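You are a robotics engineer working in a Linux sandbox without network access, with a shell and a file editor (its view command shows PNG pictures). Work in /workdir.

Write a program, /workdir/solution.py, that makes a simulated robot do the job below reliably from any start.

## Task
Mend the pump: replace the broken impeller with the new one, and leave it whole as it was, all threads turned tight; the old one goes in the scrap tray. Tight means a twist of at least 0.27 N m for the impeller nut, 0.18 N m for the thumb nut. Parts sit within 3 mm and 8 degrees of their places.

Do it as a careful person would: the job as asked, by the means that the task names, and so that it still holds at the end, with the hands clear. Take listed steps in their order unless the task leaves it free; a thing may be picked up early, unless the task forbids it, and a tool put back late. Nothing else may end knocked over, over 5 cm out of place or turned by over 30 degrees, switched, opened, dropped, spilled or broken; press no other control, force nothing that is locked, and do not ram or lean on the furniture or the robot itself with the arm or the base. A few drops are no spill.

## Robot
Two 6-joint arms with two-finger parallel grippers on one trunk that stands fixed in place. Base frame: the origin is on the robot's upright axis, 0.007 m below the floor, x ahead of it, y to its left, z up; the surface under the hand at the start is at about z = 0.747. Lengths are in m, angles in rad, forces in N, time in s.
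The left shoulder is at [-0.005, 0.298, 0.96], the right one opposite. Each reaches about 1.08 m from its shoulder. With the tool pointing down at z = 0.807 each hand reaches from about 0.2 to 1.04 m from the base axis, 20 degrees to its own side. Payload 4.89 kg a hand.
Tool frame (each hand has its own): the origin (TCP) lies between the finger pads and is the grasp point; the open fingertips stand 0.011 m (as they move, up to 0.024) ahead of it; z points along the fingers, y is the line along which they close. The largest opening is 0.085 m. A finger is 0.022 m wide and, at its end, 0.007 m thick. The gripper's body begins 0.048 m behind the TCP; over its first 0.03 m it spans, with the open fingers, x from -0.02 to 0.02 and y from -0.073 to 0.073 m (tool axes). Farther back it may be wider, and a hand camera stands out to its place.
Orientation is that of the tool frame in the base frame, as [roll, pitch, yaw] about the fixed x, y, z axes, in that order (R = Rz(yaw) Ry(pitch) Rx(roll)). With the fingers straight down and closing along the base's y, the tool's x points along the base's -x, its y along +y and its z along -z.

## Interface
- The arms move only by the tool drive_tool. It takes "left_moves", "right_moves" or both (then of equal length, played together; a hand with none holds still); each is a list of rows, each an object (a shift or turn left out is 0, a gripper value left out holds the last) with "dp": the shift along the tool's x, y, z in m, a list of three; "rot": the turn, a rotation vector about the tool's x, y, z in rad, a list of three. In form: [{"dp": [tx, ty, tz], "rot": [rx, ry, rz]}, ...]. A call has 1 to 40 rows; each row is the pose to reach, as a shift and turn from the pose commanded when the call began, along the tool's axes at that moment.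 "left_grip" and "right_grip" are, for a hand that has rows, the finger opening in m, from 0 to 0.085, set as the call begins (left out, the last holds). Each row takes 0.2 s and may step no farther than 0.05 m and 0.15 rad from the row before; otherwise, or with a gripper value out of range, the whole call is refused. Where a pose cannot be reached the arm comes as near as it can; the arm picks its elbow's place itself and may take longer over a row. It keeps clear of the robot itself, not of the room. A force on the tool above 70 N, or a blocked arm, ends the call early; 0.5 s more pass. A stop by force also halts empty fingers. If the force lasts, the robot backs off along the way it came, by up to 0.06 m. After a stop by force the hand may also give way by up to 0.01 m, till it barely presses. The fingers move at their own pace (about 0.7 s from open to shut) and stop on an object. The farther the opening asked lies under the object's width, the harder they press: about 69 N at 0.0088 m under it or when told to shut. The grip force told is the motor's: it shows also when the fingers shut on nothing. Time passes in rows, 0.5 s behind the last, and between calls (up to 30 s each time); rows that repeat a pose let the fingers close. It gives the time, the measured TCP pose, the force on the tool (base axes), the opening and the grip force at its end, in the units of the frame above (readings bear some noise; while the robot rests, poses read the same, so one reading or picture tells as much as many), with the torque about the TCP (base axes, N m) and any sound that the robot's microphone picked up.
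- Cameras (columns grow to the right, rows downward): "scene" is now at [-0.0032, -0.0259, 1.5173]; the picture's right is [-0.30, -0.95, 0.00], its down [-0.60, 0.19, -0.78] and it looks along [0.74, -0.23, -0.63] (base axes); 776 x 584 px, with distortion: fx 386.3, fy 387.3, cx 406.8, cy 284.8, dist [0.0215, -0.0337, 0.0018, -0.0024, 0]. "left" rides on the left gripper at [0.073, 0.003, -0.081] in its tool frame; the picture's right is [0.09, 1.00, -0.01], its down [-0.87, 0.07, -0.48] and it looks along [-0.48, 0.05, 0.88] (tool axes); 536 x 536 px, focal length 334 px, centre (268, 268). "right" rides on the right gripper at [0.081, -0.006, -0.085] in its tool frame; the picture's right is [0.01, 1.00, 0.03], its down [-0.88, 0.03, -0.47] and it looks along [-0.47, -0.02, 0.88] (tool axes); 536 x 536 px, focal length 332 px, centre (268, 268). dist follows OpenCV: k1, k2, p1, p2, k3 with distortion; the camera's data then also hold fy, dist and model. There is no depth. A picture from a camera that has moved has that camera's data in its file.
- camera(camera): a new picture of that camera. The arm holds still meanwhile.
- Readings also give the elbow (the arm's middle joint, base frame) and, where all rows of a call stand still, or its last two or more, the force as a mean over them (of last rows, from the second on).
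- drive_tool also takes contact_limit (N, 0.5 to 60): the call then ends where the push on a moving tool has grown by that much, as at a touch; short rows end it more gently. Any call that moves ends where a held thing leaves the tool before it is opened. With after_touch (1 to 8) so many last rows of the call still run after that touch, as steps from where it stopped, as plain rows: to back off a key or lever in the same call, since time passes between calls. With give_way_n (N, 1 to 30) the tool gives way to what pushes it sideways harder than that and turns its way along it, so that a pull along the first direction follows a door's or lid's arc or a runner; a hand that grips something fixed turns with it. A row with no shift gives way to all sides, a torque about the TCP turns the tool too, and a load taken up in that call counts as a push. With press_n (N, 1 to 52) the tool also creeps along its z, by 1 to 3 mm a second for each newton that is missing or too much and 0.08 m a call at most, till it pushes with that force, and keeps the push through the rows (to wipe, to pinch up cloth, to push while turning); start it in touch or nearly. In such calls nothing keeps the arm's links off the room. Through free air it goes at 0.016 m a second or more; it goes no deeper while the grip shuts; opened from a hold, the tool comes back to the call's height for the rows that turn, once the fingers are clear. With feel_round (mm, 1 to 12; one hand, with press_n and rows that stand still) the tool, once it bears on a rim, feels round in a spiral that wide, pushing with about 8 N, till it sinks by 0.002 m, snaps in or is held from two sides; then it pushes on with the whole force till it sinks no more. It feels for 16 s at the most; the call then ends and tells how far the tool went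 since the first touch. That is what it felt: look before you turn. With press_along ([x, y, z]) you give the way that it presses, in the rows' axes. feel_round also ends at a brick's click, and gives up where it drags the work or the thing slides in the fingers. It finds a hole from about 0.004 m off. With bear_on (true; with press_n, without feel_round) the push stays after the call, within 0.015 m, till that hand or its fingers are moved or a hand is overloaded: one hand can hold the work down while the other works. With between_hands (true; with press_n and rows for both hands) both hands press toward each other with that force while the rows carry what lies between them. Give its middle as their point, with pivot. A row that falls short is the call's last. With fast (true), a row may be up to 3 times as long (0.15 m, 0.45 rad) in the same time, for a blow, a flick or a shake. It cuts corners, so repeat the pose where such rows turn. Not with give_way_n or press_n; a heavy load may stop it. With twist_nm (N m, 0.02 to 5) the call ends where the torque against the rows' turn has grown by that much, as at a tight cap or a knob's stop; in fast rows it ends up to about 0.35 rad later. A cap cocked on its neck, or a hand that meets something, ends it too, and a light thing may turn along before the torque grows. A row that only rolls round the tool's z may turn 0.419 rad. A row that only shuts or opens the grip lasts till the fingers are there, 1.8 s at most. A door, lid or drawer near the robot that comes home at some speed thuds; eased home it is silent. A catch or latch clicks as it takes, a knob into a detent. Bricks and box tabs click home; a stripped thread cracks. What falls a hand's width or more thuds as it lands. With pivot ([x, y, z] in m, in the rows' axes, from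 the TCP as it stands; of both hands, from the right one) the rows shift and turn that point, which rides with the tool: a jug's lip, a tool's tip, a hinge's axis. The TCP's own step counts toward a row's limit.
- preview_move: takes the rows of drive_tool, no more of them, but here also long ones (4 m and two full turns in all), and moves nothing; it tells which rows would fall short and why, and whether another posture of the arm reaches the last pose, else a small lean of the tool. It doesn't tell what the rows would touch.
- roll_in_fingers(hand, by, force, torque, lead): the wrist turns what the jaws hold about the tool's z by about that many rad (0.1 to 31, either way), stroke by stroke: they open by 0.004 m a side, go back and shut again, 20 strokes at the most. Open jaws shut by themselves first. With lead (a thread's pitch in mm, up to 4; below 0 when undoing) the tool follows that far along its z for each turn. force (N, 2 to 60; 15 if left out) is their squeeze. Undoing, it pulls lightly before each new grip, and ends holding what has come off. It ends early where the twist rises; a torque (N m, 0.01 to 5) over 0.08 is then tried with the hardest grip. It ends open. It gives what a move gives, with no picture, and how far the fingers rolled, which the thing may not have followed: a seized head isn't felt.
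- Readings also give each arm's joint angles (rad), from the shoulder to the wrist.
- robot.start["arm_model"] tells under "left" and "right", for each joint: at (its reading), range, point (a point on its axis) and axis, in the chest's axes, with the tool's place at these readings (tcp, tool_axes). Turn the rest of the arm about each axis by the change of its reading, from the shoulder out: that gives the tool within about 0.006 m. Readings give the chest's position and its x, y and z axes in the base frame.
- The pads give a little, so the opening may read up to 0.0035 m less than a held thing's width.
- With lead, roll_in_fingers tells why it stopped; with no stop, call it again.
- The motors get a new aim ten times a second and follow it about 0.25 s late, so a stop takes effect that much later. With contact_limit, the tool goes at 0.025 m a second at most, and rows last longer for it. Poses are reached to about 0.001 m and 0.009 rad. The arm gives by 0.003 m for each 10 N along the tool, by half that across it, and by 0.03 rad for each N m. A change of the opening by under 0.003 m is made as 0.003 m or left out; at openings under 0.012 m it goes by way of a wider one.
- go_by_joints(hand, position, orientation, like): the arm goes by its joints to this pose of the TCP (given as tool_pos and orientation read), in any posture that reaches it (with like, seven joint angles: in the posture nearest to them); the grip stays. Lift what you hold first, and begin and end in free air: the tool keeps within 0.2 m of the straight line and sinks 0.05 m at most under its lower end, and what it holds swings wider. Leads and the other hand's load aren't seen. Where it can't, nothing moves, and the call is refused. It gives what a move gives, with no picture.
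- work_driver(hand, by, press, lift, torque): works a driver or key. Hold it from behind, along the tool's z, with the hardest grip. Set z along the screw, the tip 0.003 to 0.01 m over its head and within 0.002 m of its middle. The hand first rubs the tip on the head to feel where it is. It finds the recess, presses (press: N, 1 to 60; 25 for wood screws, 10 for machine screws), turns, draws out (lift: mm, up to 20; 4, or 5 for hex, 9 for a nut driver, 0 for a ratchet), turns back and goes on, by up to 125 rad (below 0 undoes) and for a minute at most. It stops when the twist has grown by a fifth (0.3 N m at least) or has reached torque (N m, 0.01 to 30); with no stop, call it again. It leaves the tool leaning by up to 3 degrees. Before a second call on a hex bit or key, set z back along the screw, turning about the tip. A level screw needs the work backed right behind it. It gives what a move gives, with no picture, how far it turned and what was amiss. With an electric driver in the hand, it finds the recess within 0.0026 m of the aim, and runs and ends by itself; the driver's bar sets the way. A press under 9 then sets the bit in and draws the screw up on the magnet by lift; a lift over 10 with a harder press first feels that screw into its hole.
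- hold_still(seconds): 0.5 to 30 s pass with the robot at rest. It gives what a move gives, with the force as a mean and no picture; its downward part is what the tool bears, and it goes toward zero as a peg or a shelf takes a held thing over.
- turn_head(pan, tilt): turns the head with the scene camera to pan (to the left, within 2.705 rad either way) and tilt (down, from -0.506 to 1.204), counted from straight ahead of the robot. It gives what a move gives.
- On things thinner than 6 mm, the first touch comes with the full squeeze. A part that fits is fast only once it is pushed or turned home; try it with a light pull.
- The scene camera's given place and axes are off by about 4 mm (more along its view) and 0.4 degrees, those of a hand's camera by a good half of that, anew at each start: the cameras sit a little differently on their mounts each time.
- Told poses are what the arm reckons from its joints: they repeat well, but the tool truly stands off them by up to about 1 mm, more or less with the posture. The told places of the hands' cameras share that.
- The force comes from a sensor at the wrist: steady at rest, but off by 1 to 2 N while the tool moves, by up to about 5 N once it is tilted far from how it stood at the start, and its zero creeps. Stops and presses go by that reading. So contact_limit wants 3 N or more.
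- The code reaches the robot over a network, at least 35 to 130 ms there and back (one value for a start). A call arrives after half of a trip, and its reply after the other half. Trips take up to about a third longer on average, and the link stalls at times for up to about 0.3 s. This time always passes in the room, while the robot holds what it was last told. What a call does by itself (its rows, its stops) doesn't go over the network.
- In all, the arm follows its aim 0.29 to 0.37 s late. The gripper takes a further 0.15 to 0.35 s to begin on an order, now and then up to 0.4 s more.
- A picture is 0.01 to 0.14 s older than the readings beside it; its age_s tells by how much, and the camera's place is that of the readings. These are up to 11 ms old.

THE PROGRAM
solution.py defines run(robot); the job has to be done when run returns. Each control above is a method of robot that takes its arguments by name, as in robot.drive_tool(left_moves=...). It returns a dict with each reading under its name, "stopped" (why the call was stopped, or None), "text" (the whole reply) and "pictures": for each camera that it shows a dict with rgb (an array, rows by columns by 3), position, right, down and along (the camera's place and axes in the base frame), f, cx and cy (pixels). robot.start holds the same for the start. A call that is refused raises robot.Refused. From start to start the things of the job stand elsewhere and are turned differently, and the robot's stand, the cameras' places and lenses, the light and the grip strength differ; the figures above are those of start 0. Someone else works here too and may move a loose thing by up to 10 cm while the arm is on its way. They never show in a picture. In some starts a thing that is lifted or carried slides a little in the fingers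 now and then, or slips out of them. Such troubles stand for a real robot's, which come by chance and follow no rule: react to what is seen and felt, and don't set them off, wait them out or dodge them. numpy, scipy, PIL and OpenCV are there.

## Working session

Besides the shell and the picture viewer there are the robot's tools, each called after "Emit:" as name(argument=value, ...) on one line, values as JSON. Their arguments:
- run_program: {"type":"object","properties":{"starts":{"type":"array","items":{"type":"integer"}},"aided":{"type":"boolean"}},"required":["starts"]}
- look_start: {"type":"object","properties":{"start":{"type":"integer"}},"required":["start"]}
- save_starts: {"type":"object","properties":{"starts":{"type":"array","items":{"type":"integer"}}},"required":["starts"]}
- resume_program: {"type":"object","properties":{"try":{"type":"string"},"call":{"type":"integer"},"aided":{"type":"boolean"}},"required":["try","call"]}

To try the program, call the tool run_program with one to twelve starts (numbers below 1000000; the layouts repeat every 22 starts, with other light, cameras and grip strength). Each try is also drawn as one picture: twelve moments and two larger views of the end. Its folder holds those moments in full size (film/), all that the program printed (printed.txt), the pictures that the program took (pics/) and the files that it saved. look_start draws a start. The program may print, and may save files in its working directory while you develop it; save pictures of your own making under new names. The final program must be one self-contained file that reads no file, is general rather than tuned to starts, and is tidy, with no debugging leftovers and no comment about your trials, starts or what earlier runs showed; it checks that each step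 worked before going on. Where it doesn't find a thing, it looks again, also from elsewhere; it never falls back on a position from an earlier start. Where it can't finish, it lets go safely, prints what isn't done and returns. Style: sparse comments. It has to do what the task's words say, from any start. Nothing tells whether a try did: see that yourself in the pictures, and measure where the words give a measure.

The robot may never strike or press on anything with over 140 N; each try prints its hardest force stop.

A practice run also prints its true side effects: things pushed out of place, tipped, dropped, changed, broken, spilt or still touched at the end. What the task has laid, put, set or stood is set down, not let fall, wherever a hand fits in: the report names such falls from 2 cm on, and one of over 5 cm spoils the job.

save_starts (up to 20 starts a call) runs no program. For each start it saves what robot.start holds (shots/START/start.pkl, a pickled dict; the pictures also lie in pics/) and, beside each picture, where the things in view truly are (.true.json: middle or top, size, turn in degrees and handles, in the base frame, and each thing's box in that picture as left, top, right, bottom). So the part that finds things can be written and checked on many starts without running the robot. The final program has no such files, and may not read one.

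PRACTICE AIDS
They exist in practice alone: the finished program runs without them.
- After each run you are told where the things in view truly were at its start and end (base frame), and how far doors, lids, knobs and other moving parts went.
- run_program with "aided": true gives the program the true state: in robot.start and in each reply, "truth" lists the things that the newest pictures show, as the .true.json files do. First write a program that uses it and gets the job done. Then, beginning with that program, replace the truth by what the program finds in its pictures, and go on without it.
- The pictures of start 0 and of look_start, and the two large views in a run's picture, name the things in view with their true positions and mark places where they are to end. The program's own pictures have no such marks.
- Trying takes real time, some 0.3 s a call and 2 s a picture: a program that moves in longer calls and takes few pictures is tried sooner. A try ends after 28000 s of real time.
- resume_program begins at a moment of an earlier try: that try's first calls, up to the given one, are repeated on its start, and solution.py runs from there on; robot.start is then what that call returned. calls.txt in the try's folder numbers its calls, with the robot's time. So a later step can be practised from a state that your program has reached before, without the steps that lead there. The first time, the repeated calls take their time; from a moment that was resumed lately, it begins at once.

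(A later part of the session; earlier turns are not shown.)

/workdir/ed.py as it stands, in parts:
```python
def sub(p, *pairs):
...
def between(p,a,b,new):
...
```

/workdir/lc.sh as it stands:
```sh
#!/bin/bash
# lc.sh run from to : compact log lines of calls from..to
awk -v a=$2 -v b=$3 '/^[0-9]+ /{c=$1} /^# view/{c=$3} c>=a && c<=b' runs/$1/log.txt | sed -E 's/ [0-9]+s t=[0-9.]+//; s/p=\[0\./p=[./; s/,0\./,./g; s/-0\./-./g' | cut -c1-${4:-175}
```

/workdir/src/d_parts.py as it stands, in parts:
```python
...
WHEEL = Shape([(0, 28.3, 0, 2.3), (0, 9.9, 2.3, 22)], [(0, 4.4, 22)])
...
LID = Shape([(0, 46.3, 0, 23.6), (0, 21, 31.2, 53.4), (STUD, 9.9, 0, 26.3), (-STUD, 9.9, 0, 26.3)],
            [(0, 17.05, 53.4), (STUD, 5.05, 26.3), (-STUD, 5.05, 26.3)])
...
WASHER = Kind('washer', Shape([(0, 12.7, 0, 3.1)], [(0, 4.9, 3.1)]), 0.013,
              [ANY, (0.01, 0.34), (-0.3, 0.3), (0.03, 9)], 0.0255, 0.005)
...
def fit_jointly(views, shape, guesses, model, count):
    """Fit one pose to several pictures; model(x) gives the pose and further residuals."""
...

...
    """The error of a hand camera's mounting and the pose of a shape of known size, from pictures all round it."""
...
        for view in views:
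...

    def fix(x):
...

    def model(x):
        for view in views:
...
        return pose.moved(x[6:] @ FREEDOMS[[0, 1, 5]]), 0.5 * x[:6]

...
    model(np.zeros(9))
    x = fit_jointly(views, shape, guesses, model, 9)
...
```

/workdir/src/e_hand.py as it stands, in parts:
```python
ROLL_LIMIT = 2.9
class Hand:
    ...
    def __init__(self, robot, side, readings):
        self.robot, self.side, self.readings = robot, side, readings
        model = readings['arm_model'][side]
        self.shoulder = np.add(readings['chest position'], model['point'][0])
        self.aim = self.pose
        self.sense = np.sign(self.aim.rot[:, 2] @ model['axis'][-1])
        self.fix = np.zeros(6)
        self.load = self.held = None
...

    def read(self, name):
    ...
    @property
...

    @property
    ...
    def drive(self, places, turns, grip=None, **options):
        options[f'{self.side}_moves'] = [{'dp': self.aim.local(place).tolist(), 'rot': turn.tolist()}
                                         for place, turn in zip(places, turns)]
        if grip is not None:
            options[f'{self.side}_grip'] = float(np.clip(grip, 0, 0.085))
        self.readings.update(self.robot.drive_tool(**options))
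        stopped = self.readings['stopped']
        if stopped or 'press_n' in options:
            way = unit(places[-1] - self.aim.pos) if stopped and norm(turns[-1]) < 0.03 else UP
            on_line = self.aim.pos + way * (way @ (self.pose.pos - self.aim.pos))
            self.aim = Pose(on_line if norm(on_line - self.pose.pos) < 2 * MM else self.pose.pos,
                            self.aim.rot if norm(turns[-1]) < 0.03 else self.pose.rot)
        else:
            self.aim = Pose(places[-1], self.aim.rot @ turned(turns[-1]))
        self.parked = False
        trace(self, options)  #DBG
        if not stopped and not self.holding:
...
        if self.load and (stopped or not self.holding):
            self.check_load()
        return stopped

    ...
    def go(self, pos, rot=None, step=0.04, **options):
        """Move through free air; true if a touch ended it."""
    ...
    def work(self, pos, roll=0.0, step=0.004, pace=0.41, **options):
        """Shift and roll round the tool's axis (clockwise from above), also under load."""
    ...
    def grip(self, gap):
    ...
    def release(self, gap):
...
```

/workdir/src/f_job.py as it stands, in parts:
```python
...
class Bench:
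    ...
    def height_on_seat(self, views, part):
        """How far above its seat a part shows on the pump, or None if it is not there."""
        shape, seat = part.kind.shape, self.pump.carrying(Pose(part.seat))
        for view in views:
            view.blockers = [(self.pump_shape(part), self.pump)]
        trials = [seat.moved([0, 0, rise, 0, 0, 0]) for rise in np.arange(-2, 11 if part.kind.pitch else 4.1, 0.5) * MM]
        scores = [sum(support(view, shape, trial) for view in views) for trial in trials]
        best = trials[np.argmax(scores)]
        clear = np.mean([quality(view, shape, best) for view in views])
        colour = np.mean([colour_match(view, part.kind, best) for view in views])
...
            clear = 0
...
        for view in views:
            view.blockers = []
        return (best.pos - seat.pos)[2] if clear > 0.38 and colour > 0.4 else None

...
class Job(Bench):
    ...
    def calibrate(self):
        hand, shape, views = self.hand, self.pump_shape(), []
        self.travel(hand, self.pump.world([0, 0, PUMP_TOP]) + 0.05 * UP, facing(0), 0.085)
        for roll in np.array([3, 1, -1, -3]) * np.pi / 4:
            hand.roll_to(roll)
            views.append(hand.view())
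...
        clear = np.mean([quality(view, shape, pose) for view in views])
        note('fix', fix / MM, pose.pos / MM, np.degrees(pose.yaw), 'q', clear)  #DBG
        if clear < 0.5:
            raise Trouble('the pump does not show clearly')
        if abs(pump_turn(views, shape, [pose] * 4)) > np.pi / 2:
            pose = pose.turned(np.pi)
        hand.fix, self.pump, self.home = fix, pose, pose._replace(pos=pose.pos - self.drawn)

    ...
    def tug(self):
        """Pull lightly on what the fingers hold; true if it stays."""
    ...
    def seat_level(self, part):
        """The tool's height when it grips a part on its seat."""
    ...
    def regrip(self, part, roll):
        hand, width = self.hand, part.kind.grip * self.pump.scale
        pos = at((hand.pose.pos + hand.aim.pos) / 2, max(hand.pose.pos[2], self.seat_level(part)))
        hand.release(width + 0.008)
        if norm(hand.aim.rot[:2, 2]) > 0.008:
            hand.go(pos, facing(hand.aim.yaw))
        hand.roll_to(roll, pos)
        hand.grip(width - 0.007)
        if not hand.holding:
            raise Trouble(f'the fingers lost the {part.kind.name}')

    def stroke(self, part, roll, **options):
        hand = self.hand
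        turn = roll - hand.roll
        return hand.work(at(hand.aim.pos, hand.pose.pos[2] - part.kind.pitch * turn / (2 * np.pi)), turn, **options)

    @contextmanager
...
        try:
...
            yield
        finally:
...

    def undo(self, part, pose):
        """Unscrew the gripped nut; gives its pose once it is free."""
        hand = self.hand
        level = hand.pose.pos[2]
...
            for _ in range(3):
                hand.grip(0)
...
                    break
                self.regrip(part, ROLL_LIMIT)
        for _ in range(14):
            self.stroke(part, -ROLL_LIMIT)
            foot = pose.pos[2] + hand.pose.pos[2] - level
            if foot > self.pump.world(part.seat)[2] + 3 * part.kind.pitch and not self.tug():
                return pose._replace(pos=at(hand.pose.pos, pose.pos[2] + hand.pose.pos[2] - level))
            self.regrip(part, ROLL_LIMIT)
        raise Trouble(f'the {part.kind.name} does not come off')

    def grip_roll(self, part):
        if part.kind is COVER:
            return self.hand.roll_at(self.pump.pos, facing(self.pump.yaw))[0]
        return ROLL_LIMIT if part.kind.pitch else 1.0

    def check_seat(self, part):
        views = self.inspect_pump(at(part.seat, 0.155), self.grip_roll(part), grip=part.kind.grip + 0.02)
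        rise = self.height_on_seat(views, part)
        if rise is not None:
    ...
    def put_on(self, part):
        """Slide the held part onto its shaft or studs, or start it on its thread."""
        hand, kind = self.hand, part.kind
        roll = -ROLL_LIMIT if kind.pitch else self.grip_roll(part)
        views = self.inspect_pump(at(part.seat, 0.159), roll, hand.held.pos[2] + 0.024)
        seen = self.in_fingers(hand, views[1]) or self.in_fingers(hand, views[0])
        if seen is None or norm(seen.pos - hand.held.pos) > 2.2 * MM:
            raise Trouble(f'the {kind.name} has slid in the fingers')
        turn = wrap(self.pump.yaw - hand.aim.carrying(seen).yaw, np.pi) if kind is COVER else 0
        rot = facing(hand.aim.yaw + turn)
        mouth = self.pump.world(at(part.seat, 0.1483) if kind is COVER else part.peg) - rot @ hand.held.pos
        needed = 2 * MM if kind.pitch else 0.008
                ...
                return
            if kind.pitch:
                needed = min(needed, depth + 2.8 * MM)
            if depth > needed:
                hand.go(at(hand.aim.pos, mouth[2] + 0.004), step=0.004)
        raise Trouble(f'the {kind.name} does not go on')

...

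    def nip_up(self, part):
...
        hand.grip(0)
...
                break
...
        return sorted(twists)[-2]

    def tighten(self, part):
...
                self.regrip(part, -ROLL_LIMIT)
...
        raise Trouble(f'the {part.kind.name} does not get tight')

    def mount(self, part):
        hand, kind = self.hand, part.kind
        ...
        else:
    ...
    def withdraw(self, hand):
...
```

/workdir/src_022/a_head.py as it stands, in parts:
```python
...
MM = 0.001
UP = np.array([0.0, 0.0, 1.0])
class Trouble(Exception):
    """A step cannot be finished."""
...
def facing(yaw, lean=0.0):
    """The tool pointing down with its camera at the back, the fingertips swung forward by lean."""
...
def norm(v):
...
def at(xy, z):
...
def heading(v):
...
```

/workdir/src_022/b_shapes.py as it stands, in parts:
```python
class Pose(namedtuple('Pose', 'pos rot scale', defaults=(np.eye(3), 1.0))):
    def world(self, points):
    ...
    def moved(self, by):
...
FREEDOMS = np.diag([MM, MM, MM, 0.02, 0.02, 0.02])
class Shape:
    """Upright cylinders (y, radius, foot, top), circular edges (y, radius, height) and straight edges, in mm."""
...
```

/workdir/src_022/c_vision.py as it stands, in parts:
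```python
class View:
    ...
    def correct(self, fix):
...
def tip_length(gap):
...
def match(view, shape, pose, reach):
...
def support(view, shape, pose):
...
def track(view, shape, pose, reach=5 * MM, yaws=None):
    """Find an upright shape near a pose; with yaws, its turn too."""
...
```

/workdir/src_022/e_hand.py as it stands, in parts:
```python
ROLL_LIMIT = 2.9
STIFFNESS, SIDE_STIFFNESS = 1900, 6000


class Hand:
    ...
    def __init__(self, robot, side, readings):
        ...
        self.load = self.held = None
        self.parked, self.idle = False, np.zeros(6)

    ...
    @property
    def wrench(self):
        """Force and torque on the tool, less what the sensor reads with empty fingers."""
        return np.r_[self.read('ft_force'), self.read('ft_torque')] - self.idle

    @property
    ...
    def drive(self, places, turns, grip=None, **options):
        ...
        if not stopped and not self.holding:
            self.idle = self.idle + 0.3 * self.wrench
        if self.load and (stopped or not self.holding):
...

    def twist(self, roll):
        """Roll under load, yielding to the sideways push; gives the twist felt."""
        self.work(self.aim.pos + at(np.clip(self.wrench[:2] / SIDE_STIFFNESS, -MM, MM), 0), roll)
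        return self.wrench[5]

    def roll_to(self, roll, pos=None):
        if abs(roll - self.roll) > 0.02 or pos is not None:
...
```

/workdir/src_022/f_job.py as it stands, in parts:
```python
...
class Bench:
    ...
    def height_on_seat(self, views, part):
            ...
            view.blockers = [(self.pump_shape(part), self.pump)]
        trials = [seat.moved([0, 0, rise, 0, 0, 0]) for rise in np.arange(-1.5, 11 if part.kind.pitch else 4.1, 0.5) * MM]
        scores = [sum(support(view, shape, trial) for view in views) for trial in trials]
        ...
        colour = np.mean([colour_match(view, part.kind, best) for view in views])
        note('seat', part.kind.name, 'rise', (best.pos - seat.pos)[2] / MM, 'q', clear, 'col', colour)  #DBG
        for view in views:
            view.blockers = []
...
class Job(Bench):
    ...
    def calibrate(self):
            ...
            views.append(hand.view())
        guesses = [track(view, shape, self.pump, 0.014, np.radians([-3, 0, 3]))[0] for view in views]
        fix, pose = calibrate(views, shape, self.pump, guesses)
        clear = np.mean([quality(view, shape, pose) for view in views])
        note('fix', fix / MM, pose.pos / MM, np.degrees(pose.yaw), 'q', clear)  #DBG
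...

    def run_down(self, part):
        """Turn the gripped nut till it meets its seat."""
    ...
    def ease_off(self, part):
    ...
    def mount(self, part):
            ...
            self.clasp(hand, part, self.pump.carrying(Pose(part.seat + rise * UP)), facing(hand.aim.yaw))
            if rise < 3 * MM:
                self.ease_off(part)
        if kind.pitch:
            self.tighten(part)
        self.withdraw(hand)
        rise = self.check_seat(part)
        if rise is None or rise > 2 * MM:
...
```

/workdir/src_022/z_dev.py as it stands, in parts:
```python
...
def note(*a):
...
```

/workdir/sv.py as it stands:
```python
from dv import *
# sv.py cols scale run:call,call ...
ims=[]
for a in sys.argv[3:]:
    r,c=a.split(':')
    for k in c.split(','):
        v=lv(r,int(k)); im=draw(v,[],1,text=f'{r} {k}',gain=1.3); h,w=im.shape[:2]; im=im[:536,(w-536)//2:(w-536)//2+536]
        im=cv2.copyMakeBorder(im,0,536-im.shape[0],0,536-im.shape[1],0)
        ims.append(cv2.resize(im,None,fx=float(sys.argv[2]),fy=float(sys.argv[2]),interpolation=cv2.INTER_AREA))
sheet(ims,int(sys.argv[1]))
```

```bash
cd /workdir && cp -r src src_022 && cat ed.py && cat > e3.py <<'E'
from ed import *
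between(F, "    @contextmanager\n    def bearing_down", "    def grip_roll", '''    @contextmanager
    def steadied(self):
        """Meanwhile the other hand holds the pump by the ear on its side."""
        helper = next(hand for hand in self.hands if hand is not self.hand)
        out = self.pump.rot[:, 1] * np.sign(self.pump.rot[1, 1] * helper.shoulder[1])
        rot = facing(heading(-out), 1.13)
        pos = self.pump.pos + self.pump.scale * (0.0615 * out + 0.106 * UP) - tip_length(0.024) * rot[:, 2]
        aside = pos + 0.1 * out + 0.06 * UP
        try:
            helper.go(aside, rot, grip=0.04)
            helper.go(pos - 0.024 * rot[:, 2], step=0.02)
            helper.go(pos, rot, step=0.004, contact_limit=5)
            helper.grip(0)
            if not helper.holding:
                raise Trouble('the other hand missed the pump')
            yield
        finally:
            helper.release(0.04)
            helper.go(aside, rot, step=0.02)

    def undo(self, part, pose):
        """Unscrew the gripped nut; gives its pose once it is free."""
        hand = self.hand
        level = hand.pose.pos[2]
        with self.steadied():
            for _ in range(3):
                hand.grip(0)
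                self.stroke(part, 0.0, pace=0.25)
                if abs(hand.twist) < 0.1:
                    break
                self.regrip(part, ROLL_LIMIT)
        for _ in range(14):
            self.stroke(part, -ROLL_LIMIT)
            foot = pose.pos[2] + hand.pose.pos[2] - level
            if foot > self.pump.world(part.seat)[2] + 3 * part.kind.pitch and not self.tug():
                return pose._replace(pos=at(hand.pose.pos, pose.pos[2] + hand.pose.pos[2] - level))
            self.regrip(part, ROLL_LIMIT)
        raise Trouble(f'the {part.kind.name} does not come off')

''')
between(F, "    def run_down", "    def mount", '''    def nip_up(self, part):
        """Turn a seated nut on in small steps; gives the twist that it bore."""
        hand, twists = self.hand, [0.0]
        if hand.roll > ROLL_LIMIT - 1:
            self.regrip(part, hand.roll - np.pi / 2)
        hand.grip(0)
        while len(twists) < 17 and min(twists[-2:]) < 1.6 * part.kind.torque:
            hand.work(hand.aim.pos, 0.06)
            twists.append(hand.twist)
            if len(twists) > 5 and max(twists) < 0.09:
                break
        note('twists', twists, hand.idle)  #DBG
        return sorted(twists)[-2]

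    def tighten(self, part):
        with self.steadied():
            for _ in range(16):
                self.regrip(part, -ROLL_LIMIT)
                note('left', (self.hand.pose.pos[2] - self.seat_level(part)) / MM)  #DBG
                if self.stroke(part, ROLL_LIMIT, pace=0.18, twist_nm=0.13) and self.nip_up(part) > 1.2 * part.kind.torque:
                    return self.withdraw(self.hand)
        raise Trouble(f'the {part.kind.name} does not get tight')

''')
sub(F, ("""            if rise < 3 * MM:
                self.ease_off(part)
        if kind.pitch:
            self.tighten(part)
        self.withdraw(hand)
""", """        if kind.pitch:
            self.tighten(part)
        else:
            self.withdraw(hand)
"""),
("""            raise Trouble(f'the fingers lost the {part.kind.name}')
        return hand.gap
""", """            raise Trouble(f'the fingers lost the {part.kind.name}')
"""),
("""        guesses = [track(view, shape, self.pump, 0.014, np.radians([-3, 0, 3]))[0] for view in views]
        fix, pose = calibrate(views, shape, self.pump, guesses)
""", """        fix, pose = calibrate(views, shape, self.pump)
"""),
("""        note('seat', part.kind.name, 'rise', (best.pos - seat.pos)[2] / MM, 'q', clear, 'col', colour)  #DBG
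""", """        if part.kind is WASHER and sum(support(view, shape, best) - support(view, HUB, seat) for view in views) < 0.2:
            clear = 0
        note('seat', part.kind.name, 'rise', (best.pos - seat.pos)[2] / MM, 'q', clear, 'col', colour, sum(support(view, shape, best) - support(view, HUB, seat) for view in views))  #DBG
"""),
("np.arange(-1.5, 11 if", "np.arange(-2, 11 if"))
sub(E, ("STIFFNESS, SIDE_STIFFNESS = 1900, 6000\n", ""),
("self.parked, self.idle = False, np.zeros(6)", "self.parked, self.idle = False, 0.0"),
('''    def wrench(self):
        """Force and torque on the tool, less what the sensor reads with empty fingers."""
        return np.r_[self.read('ft_force'), self.read('ft_torque')] - self.idle
''', '''    def twist(self):
        """The torque about the upright, less what the sensor reads with empty fingers."""
        return self.read('ft_torque')[2] - self.idle
'''),
("self.idle = self.idle + 0.3 * self.wrench", "self.idle += 0.3 * self.twist"),
('''    def twist(self, roll):
        """Roll under load, yielding to the sideways push; gives the twist felt."""
        self.work(self.aim.pos + at(np.clip(self.wrench[:2] / SIDE_STIFFNESS, -MM, MM), 0), roll)
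        return self.wrench[5]

''', ''))
sub(D, ("LID = Shape(", "HUB = Shape([(0, 9.9, -3, 0)])\nLID = Shape("))
s=open(D).read(); i=s.index('def calibrate(')
open(D,'w').write(s[:i]+'''def calibrate(views, shape, pose):
    """The error of a hand camera's mounting and the pose of a shape of known size, from pictures all round it."""
    def sightings(depth):
        for view in views:
            view.correct(np.array([0, 0, depth, 0, 0, 0]))
        return depth, *zip(*[track(view, shape, pose, 0.014, np.radians([-3, 0, 3])) for view in views])

    def fix(x):
        return x[:6] * np.repeat([MM, 0.002], 3) + [0, 0, depth, 0, 0, 0]

    def model(x):
        for view in views:
            view.correct(fix(x))
        return pose.moved(x[6:] @ FREEDOMS[[0, 1, 5]]), 0.5 * x[:6]

    depth, guesses, _ = max(map(sightings, np.arange(-15, 16, 3) * MM), key=lambda seen: sum(seen[2]))
    model(np.zeros(9))
    x = fit_jointly(views, shape, guesses, model, 9)
    return fix(x), model(x)[0]
''')
E
python3 e3.py && python3 build.py --state runs/022_start34/state9.pkl
```

```text
def sub(p, *pairs):
    s=open(p).read()
    for a,b in pairs:
        assert s.count(a)==1,(s.count(a),a)
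        s=s.replace(a,b)
    open(p,'w').write(s)
def between(p,a,b,new):
    s=open(p).read(); assert s.count(a)==1,(s.count(a),a); i=s.index(a); j=s.index(b,i+1); open(p,'w').write(s[:i]+new+s[j:])
A,B,C,D,E,F=['/workdir/src/'+n+'.py' for n in ('a_head','b_shapes','c_vision','d_parts','e_hand','f_job')]
1366 lines
```

Emit:
resume_program(try="022_start34", call=401, aided=true)

```text
start 34: the program ran to its end; ended at 1199 s after 272 calls; force stops 0; side effects: none; picture: runs/023_start34/film.png
truly, at the start (base frame, m): spare sump pump middle [0.721, 0.025, 0.814], turned -91.0 degrees; new impeller middle [0.716, -0.205, 0.747], turned 3.0 degrees; intake cover middle [0.711, 0.025, 0.873], turned -91.0 degrees; impeller nut middle [0.711, 0.025, 0.888], turned -27.0 degrees; thumb nut middle [0.712, 0.086, 0.881], turned -10.0 degrees; thumb nut middle [0.71, -0.037, 0.881], turned -91.0 degrees; scrap top [0.766, 0.324, 0.74], turned -108.0 degrees; scrap tray middle [0.766, 0.324, 0.75], turned -108.0 degrees
truly, at the end (base frame, m): spare sump pump middle [0.721, 0.026, 0.814], turned -92.0 degrees; intake cover middle [0.711, 0.027, 0.873], turned -92.0 degrees; impeller nut middle [0.711, 0.026, 0.887], turned 129.0 degrees; thumb nut middle [0.714, 0.088, 0.881], turned -64.0 degrees; thumb nut middle [0.709, -0.035, 0.881], turned -126.0 degrees; broken impeller middle [0.769, 0.324, 0.751], turned -13.0 degrees; scrap top [0.767, 0.324, 0.74], turned -108.0 degrees
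The pump is mended.
```

```bash
cd /workdir && python3 sm.py '023_*'; grep '^# left' runs/023_start34/log.txt | awk '{printf "%s ",$3}'; echo; grep 'steadied' runs/023_start34/log.txt | sed -E 's/ [0-9]+s t=[0-9.]+//; s/__enter__|__exit__//' | cut -c1-150; grep -v '^[0-9#]' runs/023_start34/log.txt | cut -c1-120 | sed -E 's/[0-9]+/N/g' | sort | uniq -c
```

```text
023_start34 minq [0.751, 0.76, 0.563, 0.73] 5.4 T19,23,29,38,42,45,46 |10@476 11.0 s0.3 |11@508 0.6 0.7 0.6 4.7 T22,25,32,31 |12@589 4.6 T15,16,17,19,3,12,5,-10,6,24,24,33,32 |13@670 |14@670
4.90 3.70 3.10 2.10 1.003 4.90 4.30 4.00 3.20 1.60 3.80 2.60 1.90 0.703 0.103 
435 .steadied.go r p=[0.7071,-0.1586,0.9091] e=[1,-5,-17] z=[25,905] roll=-1.83 F=[-0.1,-0.2,-1.9] Tz=0.07 g=0.0403 gf=0.0
436 .steadied.go r p=[0.7091,-0.0806,0.8599] e=[3,-8,-11] z=[18,905] roll=-1.57 F=[-0.1,0.5,-1.7] Tz=0.07 g=0.0403 gf=0.0
437 .steadied.go r p=[0.7094,-0.0585,0.8505] e=[1,-4,-3] z=[19,905] roll=-1.49 F=[0.0,-0.1,-1.9] Tz=0.09 g=0.0403 gf=0.1
438 steadied.grip.work r p=[0.7095,-0.0586,0.8506] e=[2,-3,0] z=[21,905] roll=-1.49 F=[1.3,0.0,-2.0] Tz=-0.24 g=0.0256 gf=50.4
470 .steadied.go r p=[0.7066,-0.1589,0.9112] e=[-4,-8,4] z=[20,905] roll=-1.85 F=[-0.6,0.8,-2.4] Tz=0.0 g=0.0403 gf=0.0
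548 .steadied.go r p=[0.7043,-0.1572,0.9105] e=[-7,5,-3] z=[32,903] roll=-1.82 F=[-0.8,0.3,-2.4] Tz=-0.01 g=0.0403 gf=0.0
549 .steadied.go r p=[0.7072,-0.0795,0.8609] e=[-5,0,-1] z=[31,904] roll=-1.53 F=[-0.6,0.1,-2.4] Tz=0.0 g=0.0403 gf=0.0
550 .steadied.go r p=[0.708,-0.058,0.8507] e=[-4,-2,-1] z=[33,904] roll=-1.46 F=[-0.3,0.6,-2.2] Tz=0.05 g=0.0403 gf=0.0
551 steadied.grip.work r p=[0.7082,-0.0584,0.8507] e=[0,-5,0] z=[33,904] roll=-1.46 F=[2.7,0.4,-1.3] Tz=-0.32 g=0.0256 gf=50.2
583 .steadied.go r p=[0.7043,-0.1581,0.9106] e=[-7,-4,-2] z=[34,904] roll=-1.82 F=[-0.6,1.1,-2.5] Tz=-0.01 g=0.0403 gf=0.1
619 .steadied.go r p=[0.7039,-0.1568,0.9105] e=[1,-3,-3] z=[37,902] roll=-1.80 F=[-0.7,0.0,-2.5] Tz=0.0 g=0.0403 gf=0.0
620 .steadied.go r p=[0.7076,-0.078,0.8612] e=[6,2,2] z=[37,902] roll=-1.51 F=[-0.5,-0.1,-2.4] Tz=0.03 g=0.0403 gf=0.0
621 .steadied.go r p=[0.7076,-0.057,0.8503] e=[-2,-5,-5] z=[39,903] roll=-1.43 F=[-0.5,-0.2,-2.3] Tz=0.03 g=0.0403 gf=0.0
622 steadied.grip.work r p=[0.7078,-0.0572,0.8503] e=[1,-4,-2] z=[40,903] roll=-1.44 F=[1.4,-0.3,-2.3] Tz=-0.29 g=0.0256 gf=50.7
663 .steadied.go r p=[0.7034,-0.1569,0.9113] e=[-4,-4,5] z=[43,902] roll=-1.79 F=[-0.9,0.5,-3.0] Tz=-0.04 g=0.0403 gf=0.0
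      2       > stopped in row N (left hand): the force on the tool changed by as much as was asked; the commanded pose now lie
      5       > stopped in row N (left hand): the force on the tool changed by as much as was asked; the commanded pose now lies
      3       > stopped in row N (left hand): the torque grew by the amount asked; the commanded pose is now the measured one
```

View /workdir/runs/023_start34/film.png

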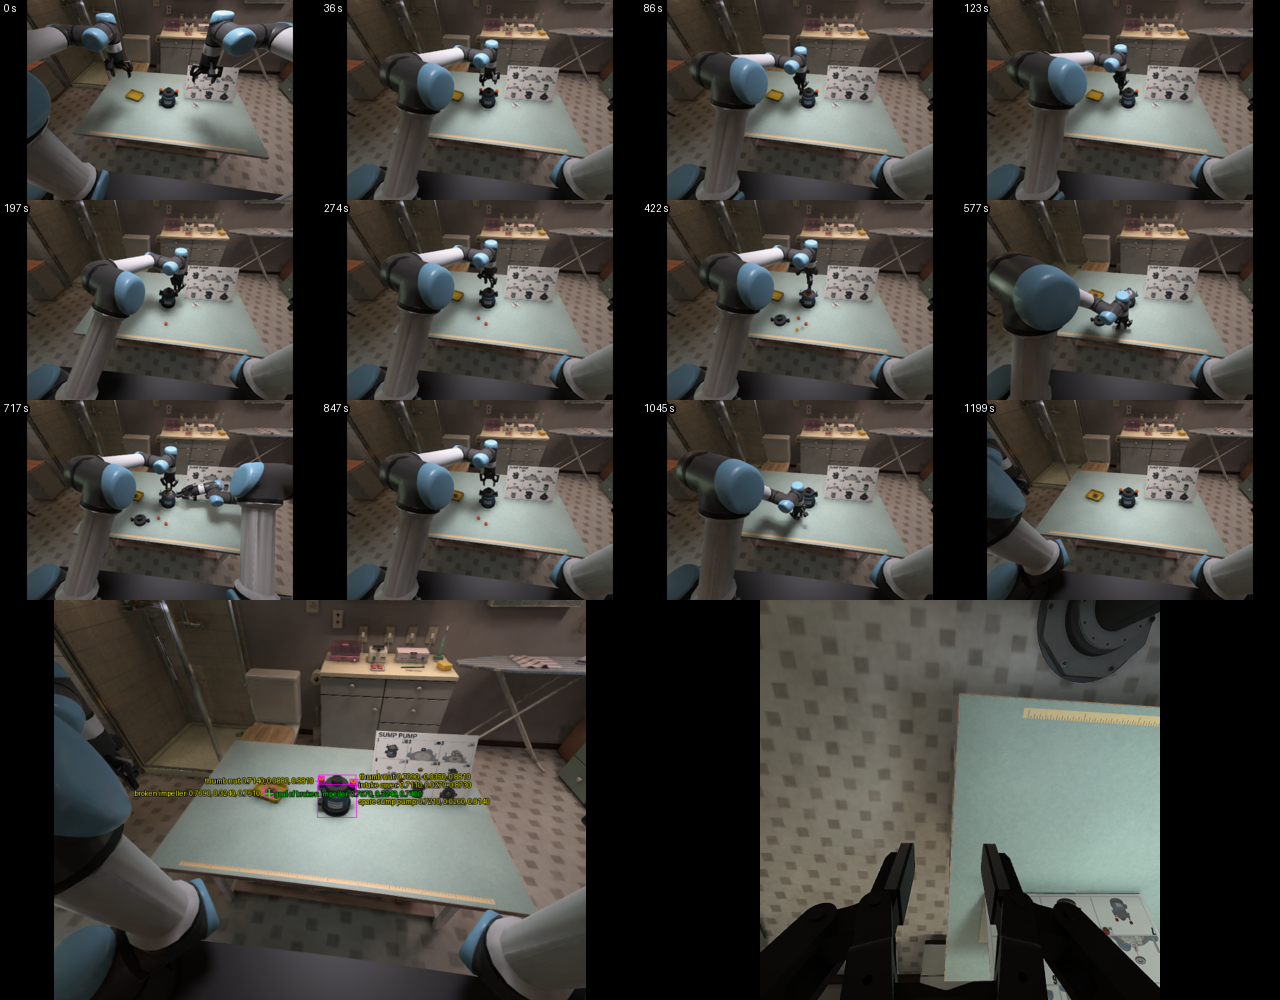

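```bash
cd /workdir && ./lc.sh 023_start34 622 662 | grep -v 'release' | cut -c1-135 | sed -n '2,32p'; python3 - <<'E'
import cv2,glob
f=sorted(glob.glob('/workdir/runs/023_start34/film/08*'))[0]; im=cv2.imread(f); print(im.shape)
cv2.imwrite('/workdir/tmp/a.png',cv2.resize(im[120:400,300:720],None,fx=2.2,fy=2.2,interpolation=cv2.INTER_CUBIC))
E
```

```text
624 regrip.roll_to.work l p=[.7085,-.0364,.909] e=[0,-3,-7] z=[0,0] roll=-2.90 F=[-.1,-.4,-.7] Tz=-.02 g=0.0331 gf=0.1
625 regrip.grip.work l p=[.7085,-.0365,.9091] e=[0,-3,-2] z=[0,0] roll=-2.90 F=[0.5,.0,-.7] Tz=-.02 g=0.0239 gf=34.4
# left 3.80
626 tighten.stroke.work l p=[.7085,-.0364,.9081] e=[0,-2,-1] z=[-2,2] roll=2.90 F=[0.0,-.1,-.6] Tz=0.0 g=0.0239 gf=34.0
628 regrip.roll_to.work l p=[.7084,-.0367,.9077] e=[-1,-4,-4] z=[0,0] roll=-2.90 F=[0.0,-.2,-.7] Tz=-.02 g=0.0328 gf=0.1
629 regrip.grip.work l p=[.7086,-.0366,.9079] e=[1,-1,0] z=[0,0] roll=-2.90 F=[0.2,.1,-.8] Tz=-.02 g=0.0256 gf=49.9
# left 2.60
630 tighten.stroke.work l p=[.7087,-.0364,.907] e=[2,1,0] z=[1,4] roll=2.90 F=[-.3,-.3,-.7] Tz=-.02 g=0.0256 gf=49.7
632 regrip.roll_to.work l p=[.7085,-.0362,.9071] e=[-1,3,1] z=[-1,2] roll=-2.90 F=[-.4,-.6,-.8] Tz=-.01 g=0.0331 gf=0.1
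633 regrip.grip.work l p=[.7085,-.0365,.9072] e=[0,-2,1] z=[-1,2] roll=-2.90 F=[-.3,-.2,-.6] Tz=0.0 g=0.0248 gf=49.4
# left 1.90
634 tighten.stroke.work l p=[.7088,-.036,.9063] e=[3,3,0] z=[-2,0] roll=2.90 F=[0.2,.4,-.8] Tz=0.0 g=0.0248 gf=48.8
636 regrip.roll_to.work l p=[.7087,-.036,.9058] e=[0,2,-5] z=[0,0] roll=-2.90 F=[0.0,-.5,-1.0] Tz=-.02 g=0.0337 gf=0.0
637 regrip.grip.work l p=[.7087,-.0361,.906] e=[0,0,0] z=[1,1] roll=-2.90 F=[-.6,.3,-.1] Tz=-.04 g=0.0248 gf=49.2
# left 0.703
638 tighten.stroke.work l p=[.7081,-.036,.9053] e=[-6,1,2] z=[-5,-1] roll=2.91 F=[-2.9,.2,-.9] Tz=0.0 g=0.0239 gf=30.4
640 regrip.roll_to.work l p=[.7086,-.0362,.9053] e=[2,-2,0] z=[-2,-3] roll=-2.90 F=[-.2,-.7,-.8] Tz=-.02 g=0.0331 gf=0.1
641 regrip.grip.work l p=[.7088,-.0361,.9054] e=[3,0,1] z=[-2,-3] roll=-2.90 F=[-.3,.4,-.5] Tz=-.04 g=0.0256 gf=50.0
# left 0.103
642 tighten.stroke.work l p=[.7088,-.0357,.9045] e=[3,4,0] z=[5,2] roll=2.19 F=[0.0,.4,-1.0] Tz=-.11 g=0.0256 gf=49.6
      > stopped in row 30 (left hand): the torque grew by the amount asked; the commanded pose is now the measured one
644 regrip.roll_to.work l p=[.7086,-.0359,.9054] e=[0,0,1] z=[1,1] roll=0.61 F=[0.1,-.3,-.9] Tz=-.02 g=0.0331 gf=0.2
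645 regrip.grip.work l p=[.7085,-.036,.9056] e=[-1,-1,3] z=[-1,2] roll=0.61 F=[-3.4,.3,-.7] Tz=-.02 g=0.0256 gf=49.5
646 nip_up.grip.work l p=[.7085,-.036,.9056] e=[-1,-1,3] z=[-1,2] roll=0.61 F=[-2.8,-.1,-.9] Tz=-.02 g=0.0256 gf=49.6
647 tighten.nip_up.work l p=[.7085,-.036,.9056] e=[-1,-1,3] z=[1,1] roll=0.67 F=[0.3,-2.7,-.4] Tz=0.13 g=0.0256 gf=49.2
648 tighten.nip_up.work l p=[.7085,-.036,.9056] e=[-1,-1,3] z=[-1,0] roll=0.73 F=[-.6,-.9,-1.1] Tz=0.14 g=0.0256 gf=49.4
649 tighten.nip_up.work l p=[.7085,-.036,.9056] e=[-1,-1,3] z=[-1,2] roll=0.79 F=[-3.7,-.2,-.5] Tz=0.15 g=0.0256 gf=49.3
650 tighten.nip_up.work l p=[.7085,-.036,.9056] e=[-1,-1,3] z=[0,2] roll=0.84 F=[-.4,-.9,-.6] Tz=0.17 g=0.0256 gf=49.4
651 tighten.nip_up.work l p=[.7084,-.0361,.9055] e=[-2,-2,2] z=[6,-1] roll=0.92 F=[-.8,-3.1,-1.0] Tz=0.01 g=0.0256 gf=48.7
652 tighten.nip_up.work l p=[.7084,-.0356,.9055] e=[-2,3,2] z=[1,-4] roll=0.97 F=[-3.2,-1.0,-.1] Tz=0.1 g=0.0252 gf=48.6
653 tighten.nip_up.work l p=[.7083,-.0358,.9054] e=[-3,1,1] z=[6,-2] roll=1.03 F=[-.6,-.9,-.6] Tz=0.03 g=0.0248 gf=46.4
(400, 640, 3)
```

View /workdir/tmp/a.png

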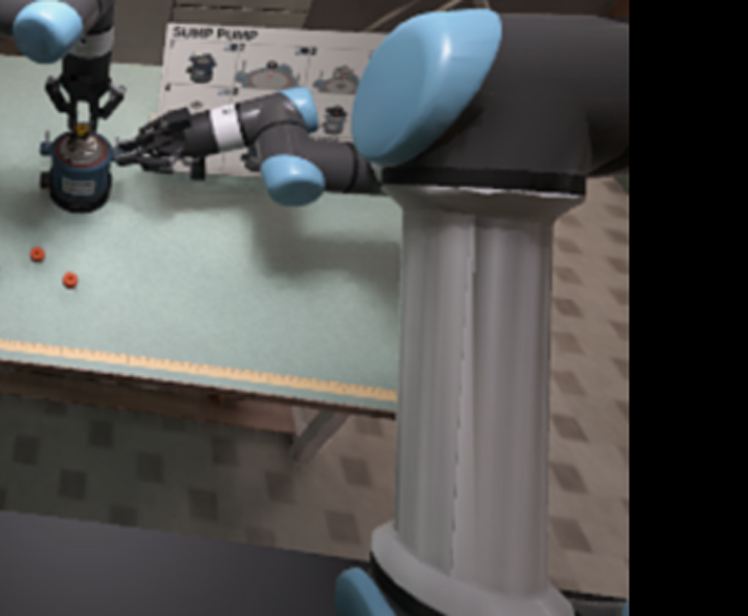

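```bash
cd /workdir && for r in runs/0*; do n=$(wc -l < $r/calls.txt); k=$(cat $r/log.txt $r/printed.txt 2>/dev/null | grep -c 'left the tool'); [ $n -gt 150 ] && echo -n "$(basename $r | sed s/_start/:/) $n/$k; "; done; echo; tail -3 runs/022_start35/calls.txt | cut -c1-200; sed -n '416,421p' runs/022_start35/calls.txt | cut -c1-200
```

```text
008:1 204/0; 009:1 355/1; 010:1 319/2; 015:0 518/0; 015:2 1282/0; 015:20 733/0; 015:21 734/0; 017:0 228/0; 017:15 213/0; 020:0 671/1; 020:2 783/0; 020:21 650/0; 020:25 660/0; 021:2 757/0; 022:26 779/0; 022:27 674/1; 022:28 418/1; 022:29 540/2; 022:30 617/0; 022:31 683/1; 022:32 730/1; 022:33 608/0; 022:34 1093/3; 022:35 986/1; 022:36 1034/0; 022:37 615/0; 023:34 673/0; 
984 1454.1 s drive_tool
985 1455.1 s drive_tool
986 1459.0 s drive_tool
416 688.8 s drive_tool
417 690.4 s drive_tool
418 692.0 s drive_tool
419 693.1 s hold_still
420 694.5 s drive_tool
421 696.0 s drive_tool
```

```bash
cd /workdir && grep -B2 'left the tool' runs/022_start32/log.txt | cut -c1-170; cat runs/009_start1/log.txt runs/009_start1/printed.txt runs/010_start1/log.txt runs/010_start1/printed.txt 2>/dev/null | grep -B3 'left the tool' | cut -c1-170; ./lc.sh 022_start35 283 300 | cut -c1-100 | grep -v '>' | head -24; ./lc.sh 022_start26 285 297 | cut -c1-110 | head -20
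```

```text
31 73s t=49.0 draw_pump_near.carry_pump.work l p=[0.8321,0.0043,0.9193] e=[8,0,-138] z=[89,2] roll=-0.35 F=[-0.8,0.9,-34.4] Tz=-0.02 g=0.0409 gf=61.1
32 88s t=53.8 survey.draw_pump_near.carry_pump l p=[0.7782,0.0035,0.9342] e=[0,-8,11] z=[101,2] roll=-0.38 F=[-0.3,0.5,0.0] Tz=-0.01 g=0.0 gf=33.4
      > stopped in row 22 (left hand): the held thing left the tool; the commanded pose is now the measured one
[goto] 279 t=403.7 r p=[0.5413,-0.2197,0.7777] e=[ 6 -2 -6] z=[0 0] yaw=0.004 q6=0.131 F=[0.0,0.3,0.1] T=[-0.05,-0.02,0.0] gap=0.0368 gf=0.1
[goto] 281 t=405.6 r p=[0.5417,-0.2196,0.7586] e=[10 -1  3] z=[2 0] yaw=0.004 q6=0.131 F=[-0.4,0.7,0.1] T=[-0.09,-0.08,0.01] gap=0.0368 gf=0.0
[grip] 283 t=407.2 r p=[0.5419,-0.2194,0.7615] e=[12  1  0] z=[0 0] yaw=0.004 q6=0.131 F=[-0.1,1.4,0.8] T=[-0.22,0.0,-0.01] gap=0.018 gf=0.3
      > stopped in row 1 (right hand): the held thing left the tool
--
[at] 21 t=383.7 r p=[0.5431,-0.2193,0.7586] e=[11 -3 -3] z=[0 2] yaw=0.004 q6=0.131 F=[-0.9,1.0,0.3] T=[-0.12,-0.13,-0.01] gap=0.0344 gf=0.1
[grip] 23 t=385.0 r p=[0.5436,-0.2193,0.7606] e=[16 -3 17] z=[3 4] yaw=0.004 q6=0.129 F=[-1.2,-1.3,6.8] T=[-0.1,-0.05,0.0] gap=0.022 gf=7.0
[dz] 24 t=386.0 r p=[0.5428,-0.2195,0.773] e=[ 8 -5  0] z=[2 2] yaw=0.004 q6=0.131 F=[0.1,1.0,-0.7] T=[-0.14,0.02,-0.02] gap=0.0204 gf=0.0
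      > stopped in row 3 (right hand): the held thing left the tool
--
[at] 126 t=475.3 r p=[0.5468,-0.2108,0.7586] e=[ 8 -8 -5] z=[-1  8] yaw=0.004 q6=0.145 F=[-0.3,0.7,-0.1] T=[-0.1,-0.06,0.0] gap=0.0336 gf=0.0
[grip] 128 t=476.8 r p=[0.5471,-0.2106,0.7609] e=[11 -6 18] z=[0 8] yaw=0.004 q6=0.145 F=[-0.9,1.4,6.0] T=[-0.23,-0.04,0.01] gap=0.0 gf=34.7
[dz] 130 t=477.9 r p=[0.547,-0.2108,0.7721] e=[10 -8  0] z=[-1  8] yaw=0.004 q6=0.145 F=[-0.4,0.6,-0.5] T=[-0.07,-0.07,-0.01] gap=0.0 gf=35.9
      > stopped in row 3 (right hand): the held thing left the tool
283 scrap.take_off.go r p=[.7971,-.0672,.9514] e=[-1,3,4] z=[-2,2] roll=1.01 F=[0.7,.7,-.6] Tz=-.01 
284 scrap.take_off.go r p=[.797,-.0672,.9632] e=[-1,1,0] z=[-2,2] roll=1.01 F=[1.1,.5,-.4] Tz=-.01 g
# view 285 right
# held broken impeller [-.154,-.000,38.3] seen [-.412,.240,-.001] 0.000 q 0.721
# view 286 scene
287 scene_views.park.go r p=[.797,-.0674,.97] e=[-1,-1,1] z=[0,3] roll=1.01 F=[0.3,-.7,-.7] Tz=-.03 
288 scene_views.park.go r p=[.4506,-.6006,1.0504] e=[6,-5,5] z=[2,-7] roll=-.75 F=[0.2,.4,.2] Tz=0.0
# view 290 scene
# view 292 scene
# view 294 scene
# HITCH there is no free place on the table
295 persist.let_go.go r p=[.4511,-.6006,1.0703] e=[8,-3,2] z=[3,-7] roll=-.75 F=[-.4,.1,-.7] Tz=-.01
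# view 296 scene
297 set_down.travel.go r p=[.6724,-.2723,.8555] e=[-1,12,8] z=[3,-7] roll=0.02 F=[0.2,-.5,.5] Tz=0.0
298 set_down.travel.go r p=[.6729,-.2734,.8169] e=[4,1,12] z=[3,-7] roll=0.02 F=[0.5,.5,.1] Tz=0.0 g
299 let_go.set_down.go r p=[.6721,-.2738,.7972] e=[-4,-3,5] z=[3,-7] roll=0.02 F=[0.2,.0,-.5] Tz=0.0
300 set_down.lower.go r p=[.6722,-.2737,.7854] e=[-1,0,0] z=[3,-7] roll=0.02 F=[1.0,.5,.7] Tz=-.01 g
# view 285 scene
286 look_at.travel.go r p=[.8259,-.0143,.9284] e=[3,-2,-4] z=[-2,2] roll=0.33 F=[-.4,-.3,-.5] Tz=-.03 g=0.0851
287 look_at.travel.go r p=[.667,-.1054,.9286] e=[-1,3,-2] z=[147,-361] roll=1.62 F=[1.9,-.1,-.2] Tz=-.09 g=0.0
288 look_at.travel.go r p=[.6672,-.1061,.9061] e=[1,-4,5] z=[137,-366] roll=1.62 F=[1.4,-.3,.5] Tz=-.05 g=0.03
# view 289 right
#   cand new impeller [686.7,-271.9,737.9] q 0.520 col 0.419
#   cand new impeller [442.9,-454.3,737.9] q 0.578 col 0.606
#   cand new impeller [699.9,-174.1,737.9] q 0.279 col 0.267
290 look_at.travel.go r p=[.6669,-.1061,.9286] e=[-2,-2,-2] z=[137,-366] roll=1.62 F=[0.8,-.3,-.8] Tz=-.03 g=0
291 look_at.travel.go r p=[.4423,-.4536,.9279] e=[-6,7,-9] z=[2,8] roll=-.45 F=[1.0,-.2,-.9] Tz=-.01 g=0.0396 
292 look_at.travel.go r p=[.4425,-.454,.8181] e=[-4,3,-1] z=[0,-4] roll=-.44 F=[1.3,-.6,-.1] Tz=0.0 g=0.0396 g
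# view 293 right
#   cand new impeller [314.2,-366.4,737.9] q 0.330 col 0.548
#   cand new impeller [449.8,-453.2,737.9] q 0.478 col 0.666
294 pick.clasp.go r p=[.4492,-.4532,.7883] e=[-6,0,-2] z=[2,-4] roll=-.43 F=[0.8,-.3,-.1] Tz=0.0 g=0.0329 gf=0
295 clasp.settle.go r p=[.4501,-.4533,.7882] e=[3,-1,-3] z=[2,-4] roll=-.43 F=[0.1,-1.2,-.8] Tz=0.0 g=0.0329 g
296 pick.clasp.go r p=[.4502,-.4536,.7857] e=[3,-4,0] z=[2,-4] roll=-.43 F=[0.5,-.5,.7] Tz=-.01 g=0.0329 gf=0.
      > stopped in row 3 (right hand): the force on the tool changed by as much as was asked; the commanded po
# HITCH the fingers landed on the new impeller
297 let_go.withdraw.go r p=[.4499,-.4533,.8155] e=[0,-1,-2] z=[-2,6] roll=-.44 F=[0.3,-.5,-.6] Tz=-.01 g=0.032
```

```bash
cd /workdir && cat > t11.py <<'E'
from dv import *
import re
NAMES={'thumb nut':'thumb nut','impeller nut':'impeller nut','washer':'impeller washer','broken impeller':'broken impeller','new impeller':'new impeller','cover':'intake cover'}
R={}
for run in sorted(glob.glob('runs/02[023]_*')):
    L=open(run+'/log.txt').read().split('\n'); cur=[]; 
    for i,l in enumerate(L):
        if l.startswith('# view'): cur=[]; c=int(l.split()[2])
        m=re.match(r'#   cand (.*) \[(.*)\] q (\S+) col (\S+)',l)
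        if m:
            cur.append((float(m[3]),float(m[4]),np.array(eval(m[2]))))
            if not L[i+1].startswith('#   cand'):
                close='clasp' in L[i+1]; ok=[x for x in cur if x[1]>.4]
                if not ok: continue
                b=max(ok,key=lambda x:x[0]); d=R.setdefault(m[1],{'close':[],'far':[],'other':[]})
                d['close' if close else 'far'].append(b[0]); d['other']+=[x[0] for x in ok if norm(x[2]-b[2])>10]
for k,d in R.items():
    print(k)
    for n,v in d.items(): print('   ',n,[int(100*x) for x in sorted(v)])
E
python3 t11.py; python3 sv.py 3 0.7 022_start26:285,289,293
```

```text
broken impeller
    close [56, 80, 86, 86, 89, 90, 92, 92, 93, 93]
    far []
    other []
new impeller
    close [47, 66, 73, 75, 77, 77, 78, 80, 83, 83, 84, 85, 85, 86, 87, 87, 87, 89, 89, 90, 91, 91]
    far [44, 57, 65, 69, 76, 83, 85, 86, 86, 87, 88, 88, 88, 89, 89, 90, 91, 91, 92, 92, 94]
    other [14, 15, 18, 20, 23, 24, 27, 27, 28, 28, 28, 31, 32, 32, 33, 33, 34, 34, 35, 35, 35, 36, 36, 37, 39, 39, 39, 40, 40, 41, 41, 41, 41, 42, 43, 43, 44, 44, 44, 45, 45, 45, 46, 46, 46, 46, 46, 47, 48, 48, 48, 49, 50, 51, 51, 52, 52, 53, 54, 55, 56, 56, 57, 58, 59, 59, 70]
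washer
    close [80, 83, 87, 89, 90, 90, 92, 93, 94, 94, 95, 95, 95, 95, 96, 97, 97, 97, 97, 98]
    far [87, 90, 99]
    other [16, 19, 21, 22, 23, 24, 26, 26, 27, 27, 27, 27, 28, 29, 29, 30, 30, 31, 31, 31, 32, 32, 34, 38, 42, 42, 46, 47, 51, 52, 53, 53, 58, 59, 63, 67, 70]
impeller nut
    close [72, 72, 73, 73, 78, 82, 82, 83, 84, 84, 85, 85, 86, 86, 86, 86, 86, 86, 87, 89, 89, 91]
    far [63, 76, 85]
    other [22, 23, 24, 26, 27, 27, 27, 30, 30, 30, 31, 31, 32, 32, 32, 34, 34, 35, 35, 37, 40, 44, 62]
cover
    close [63, 72, 72, 72, 75, 75, 76, 76, 76, 77, 77, 77, 78]
    far [71, 75, 78, 79, 87]
    other [23, 25, 31, 32]
thumb nut
    close [74, 76, 81, 82, 83, 85, 86, 86, 87, 87, 87, 88, 89, 89, 90, 90, 91, 91, 91, 91, 92, 93, 94, 94, 97, 99, 100]
    far [81, 87]
    other []
```

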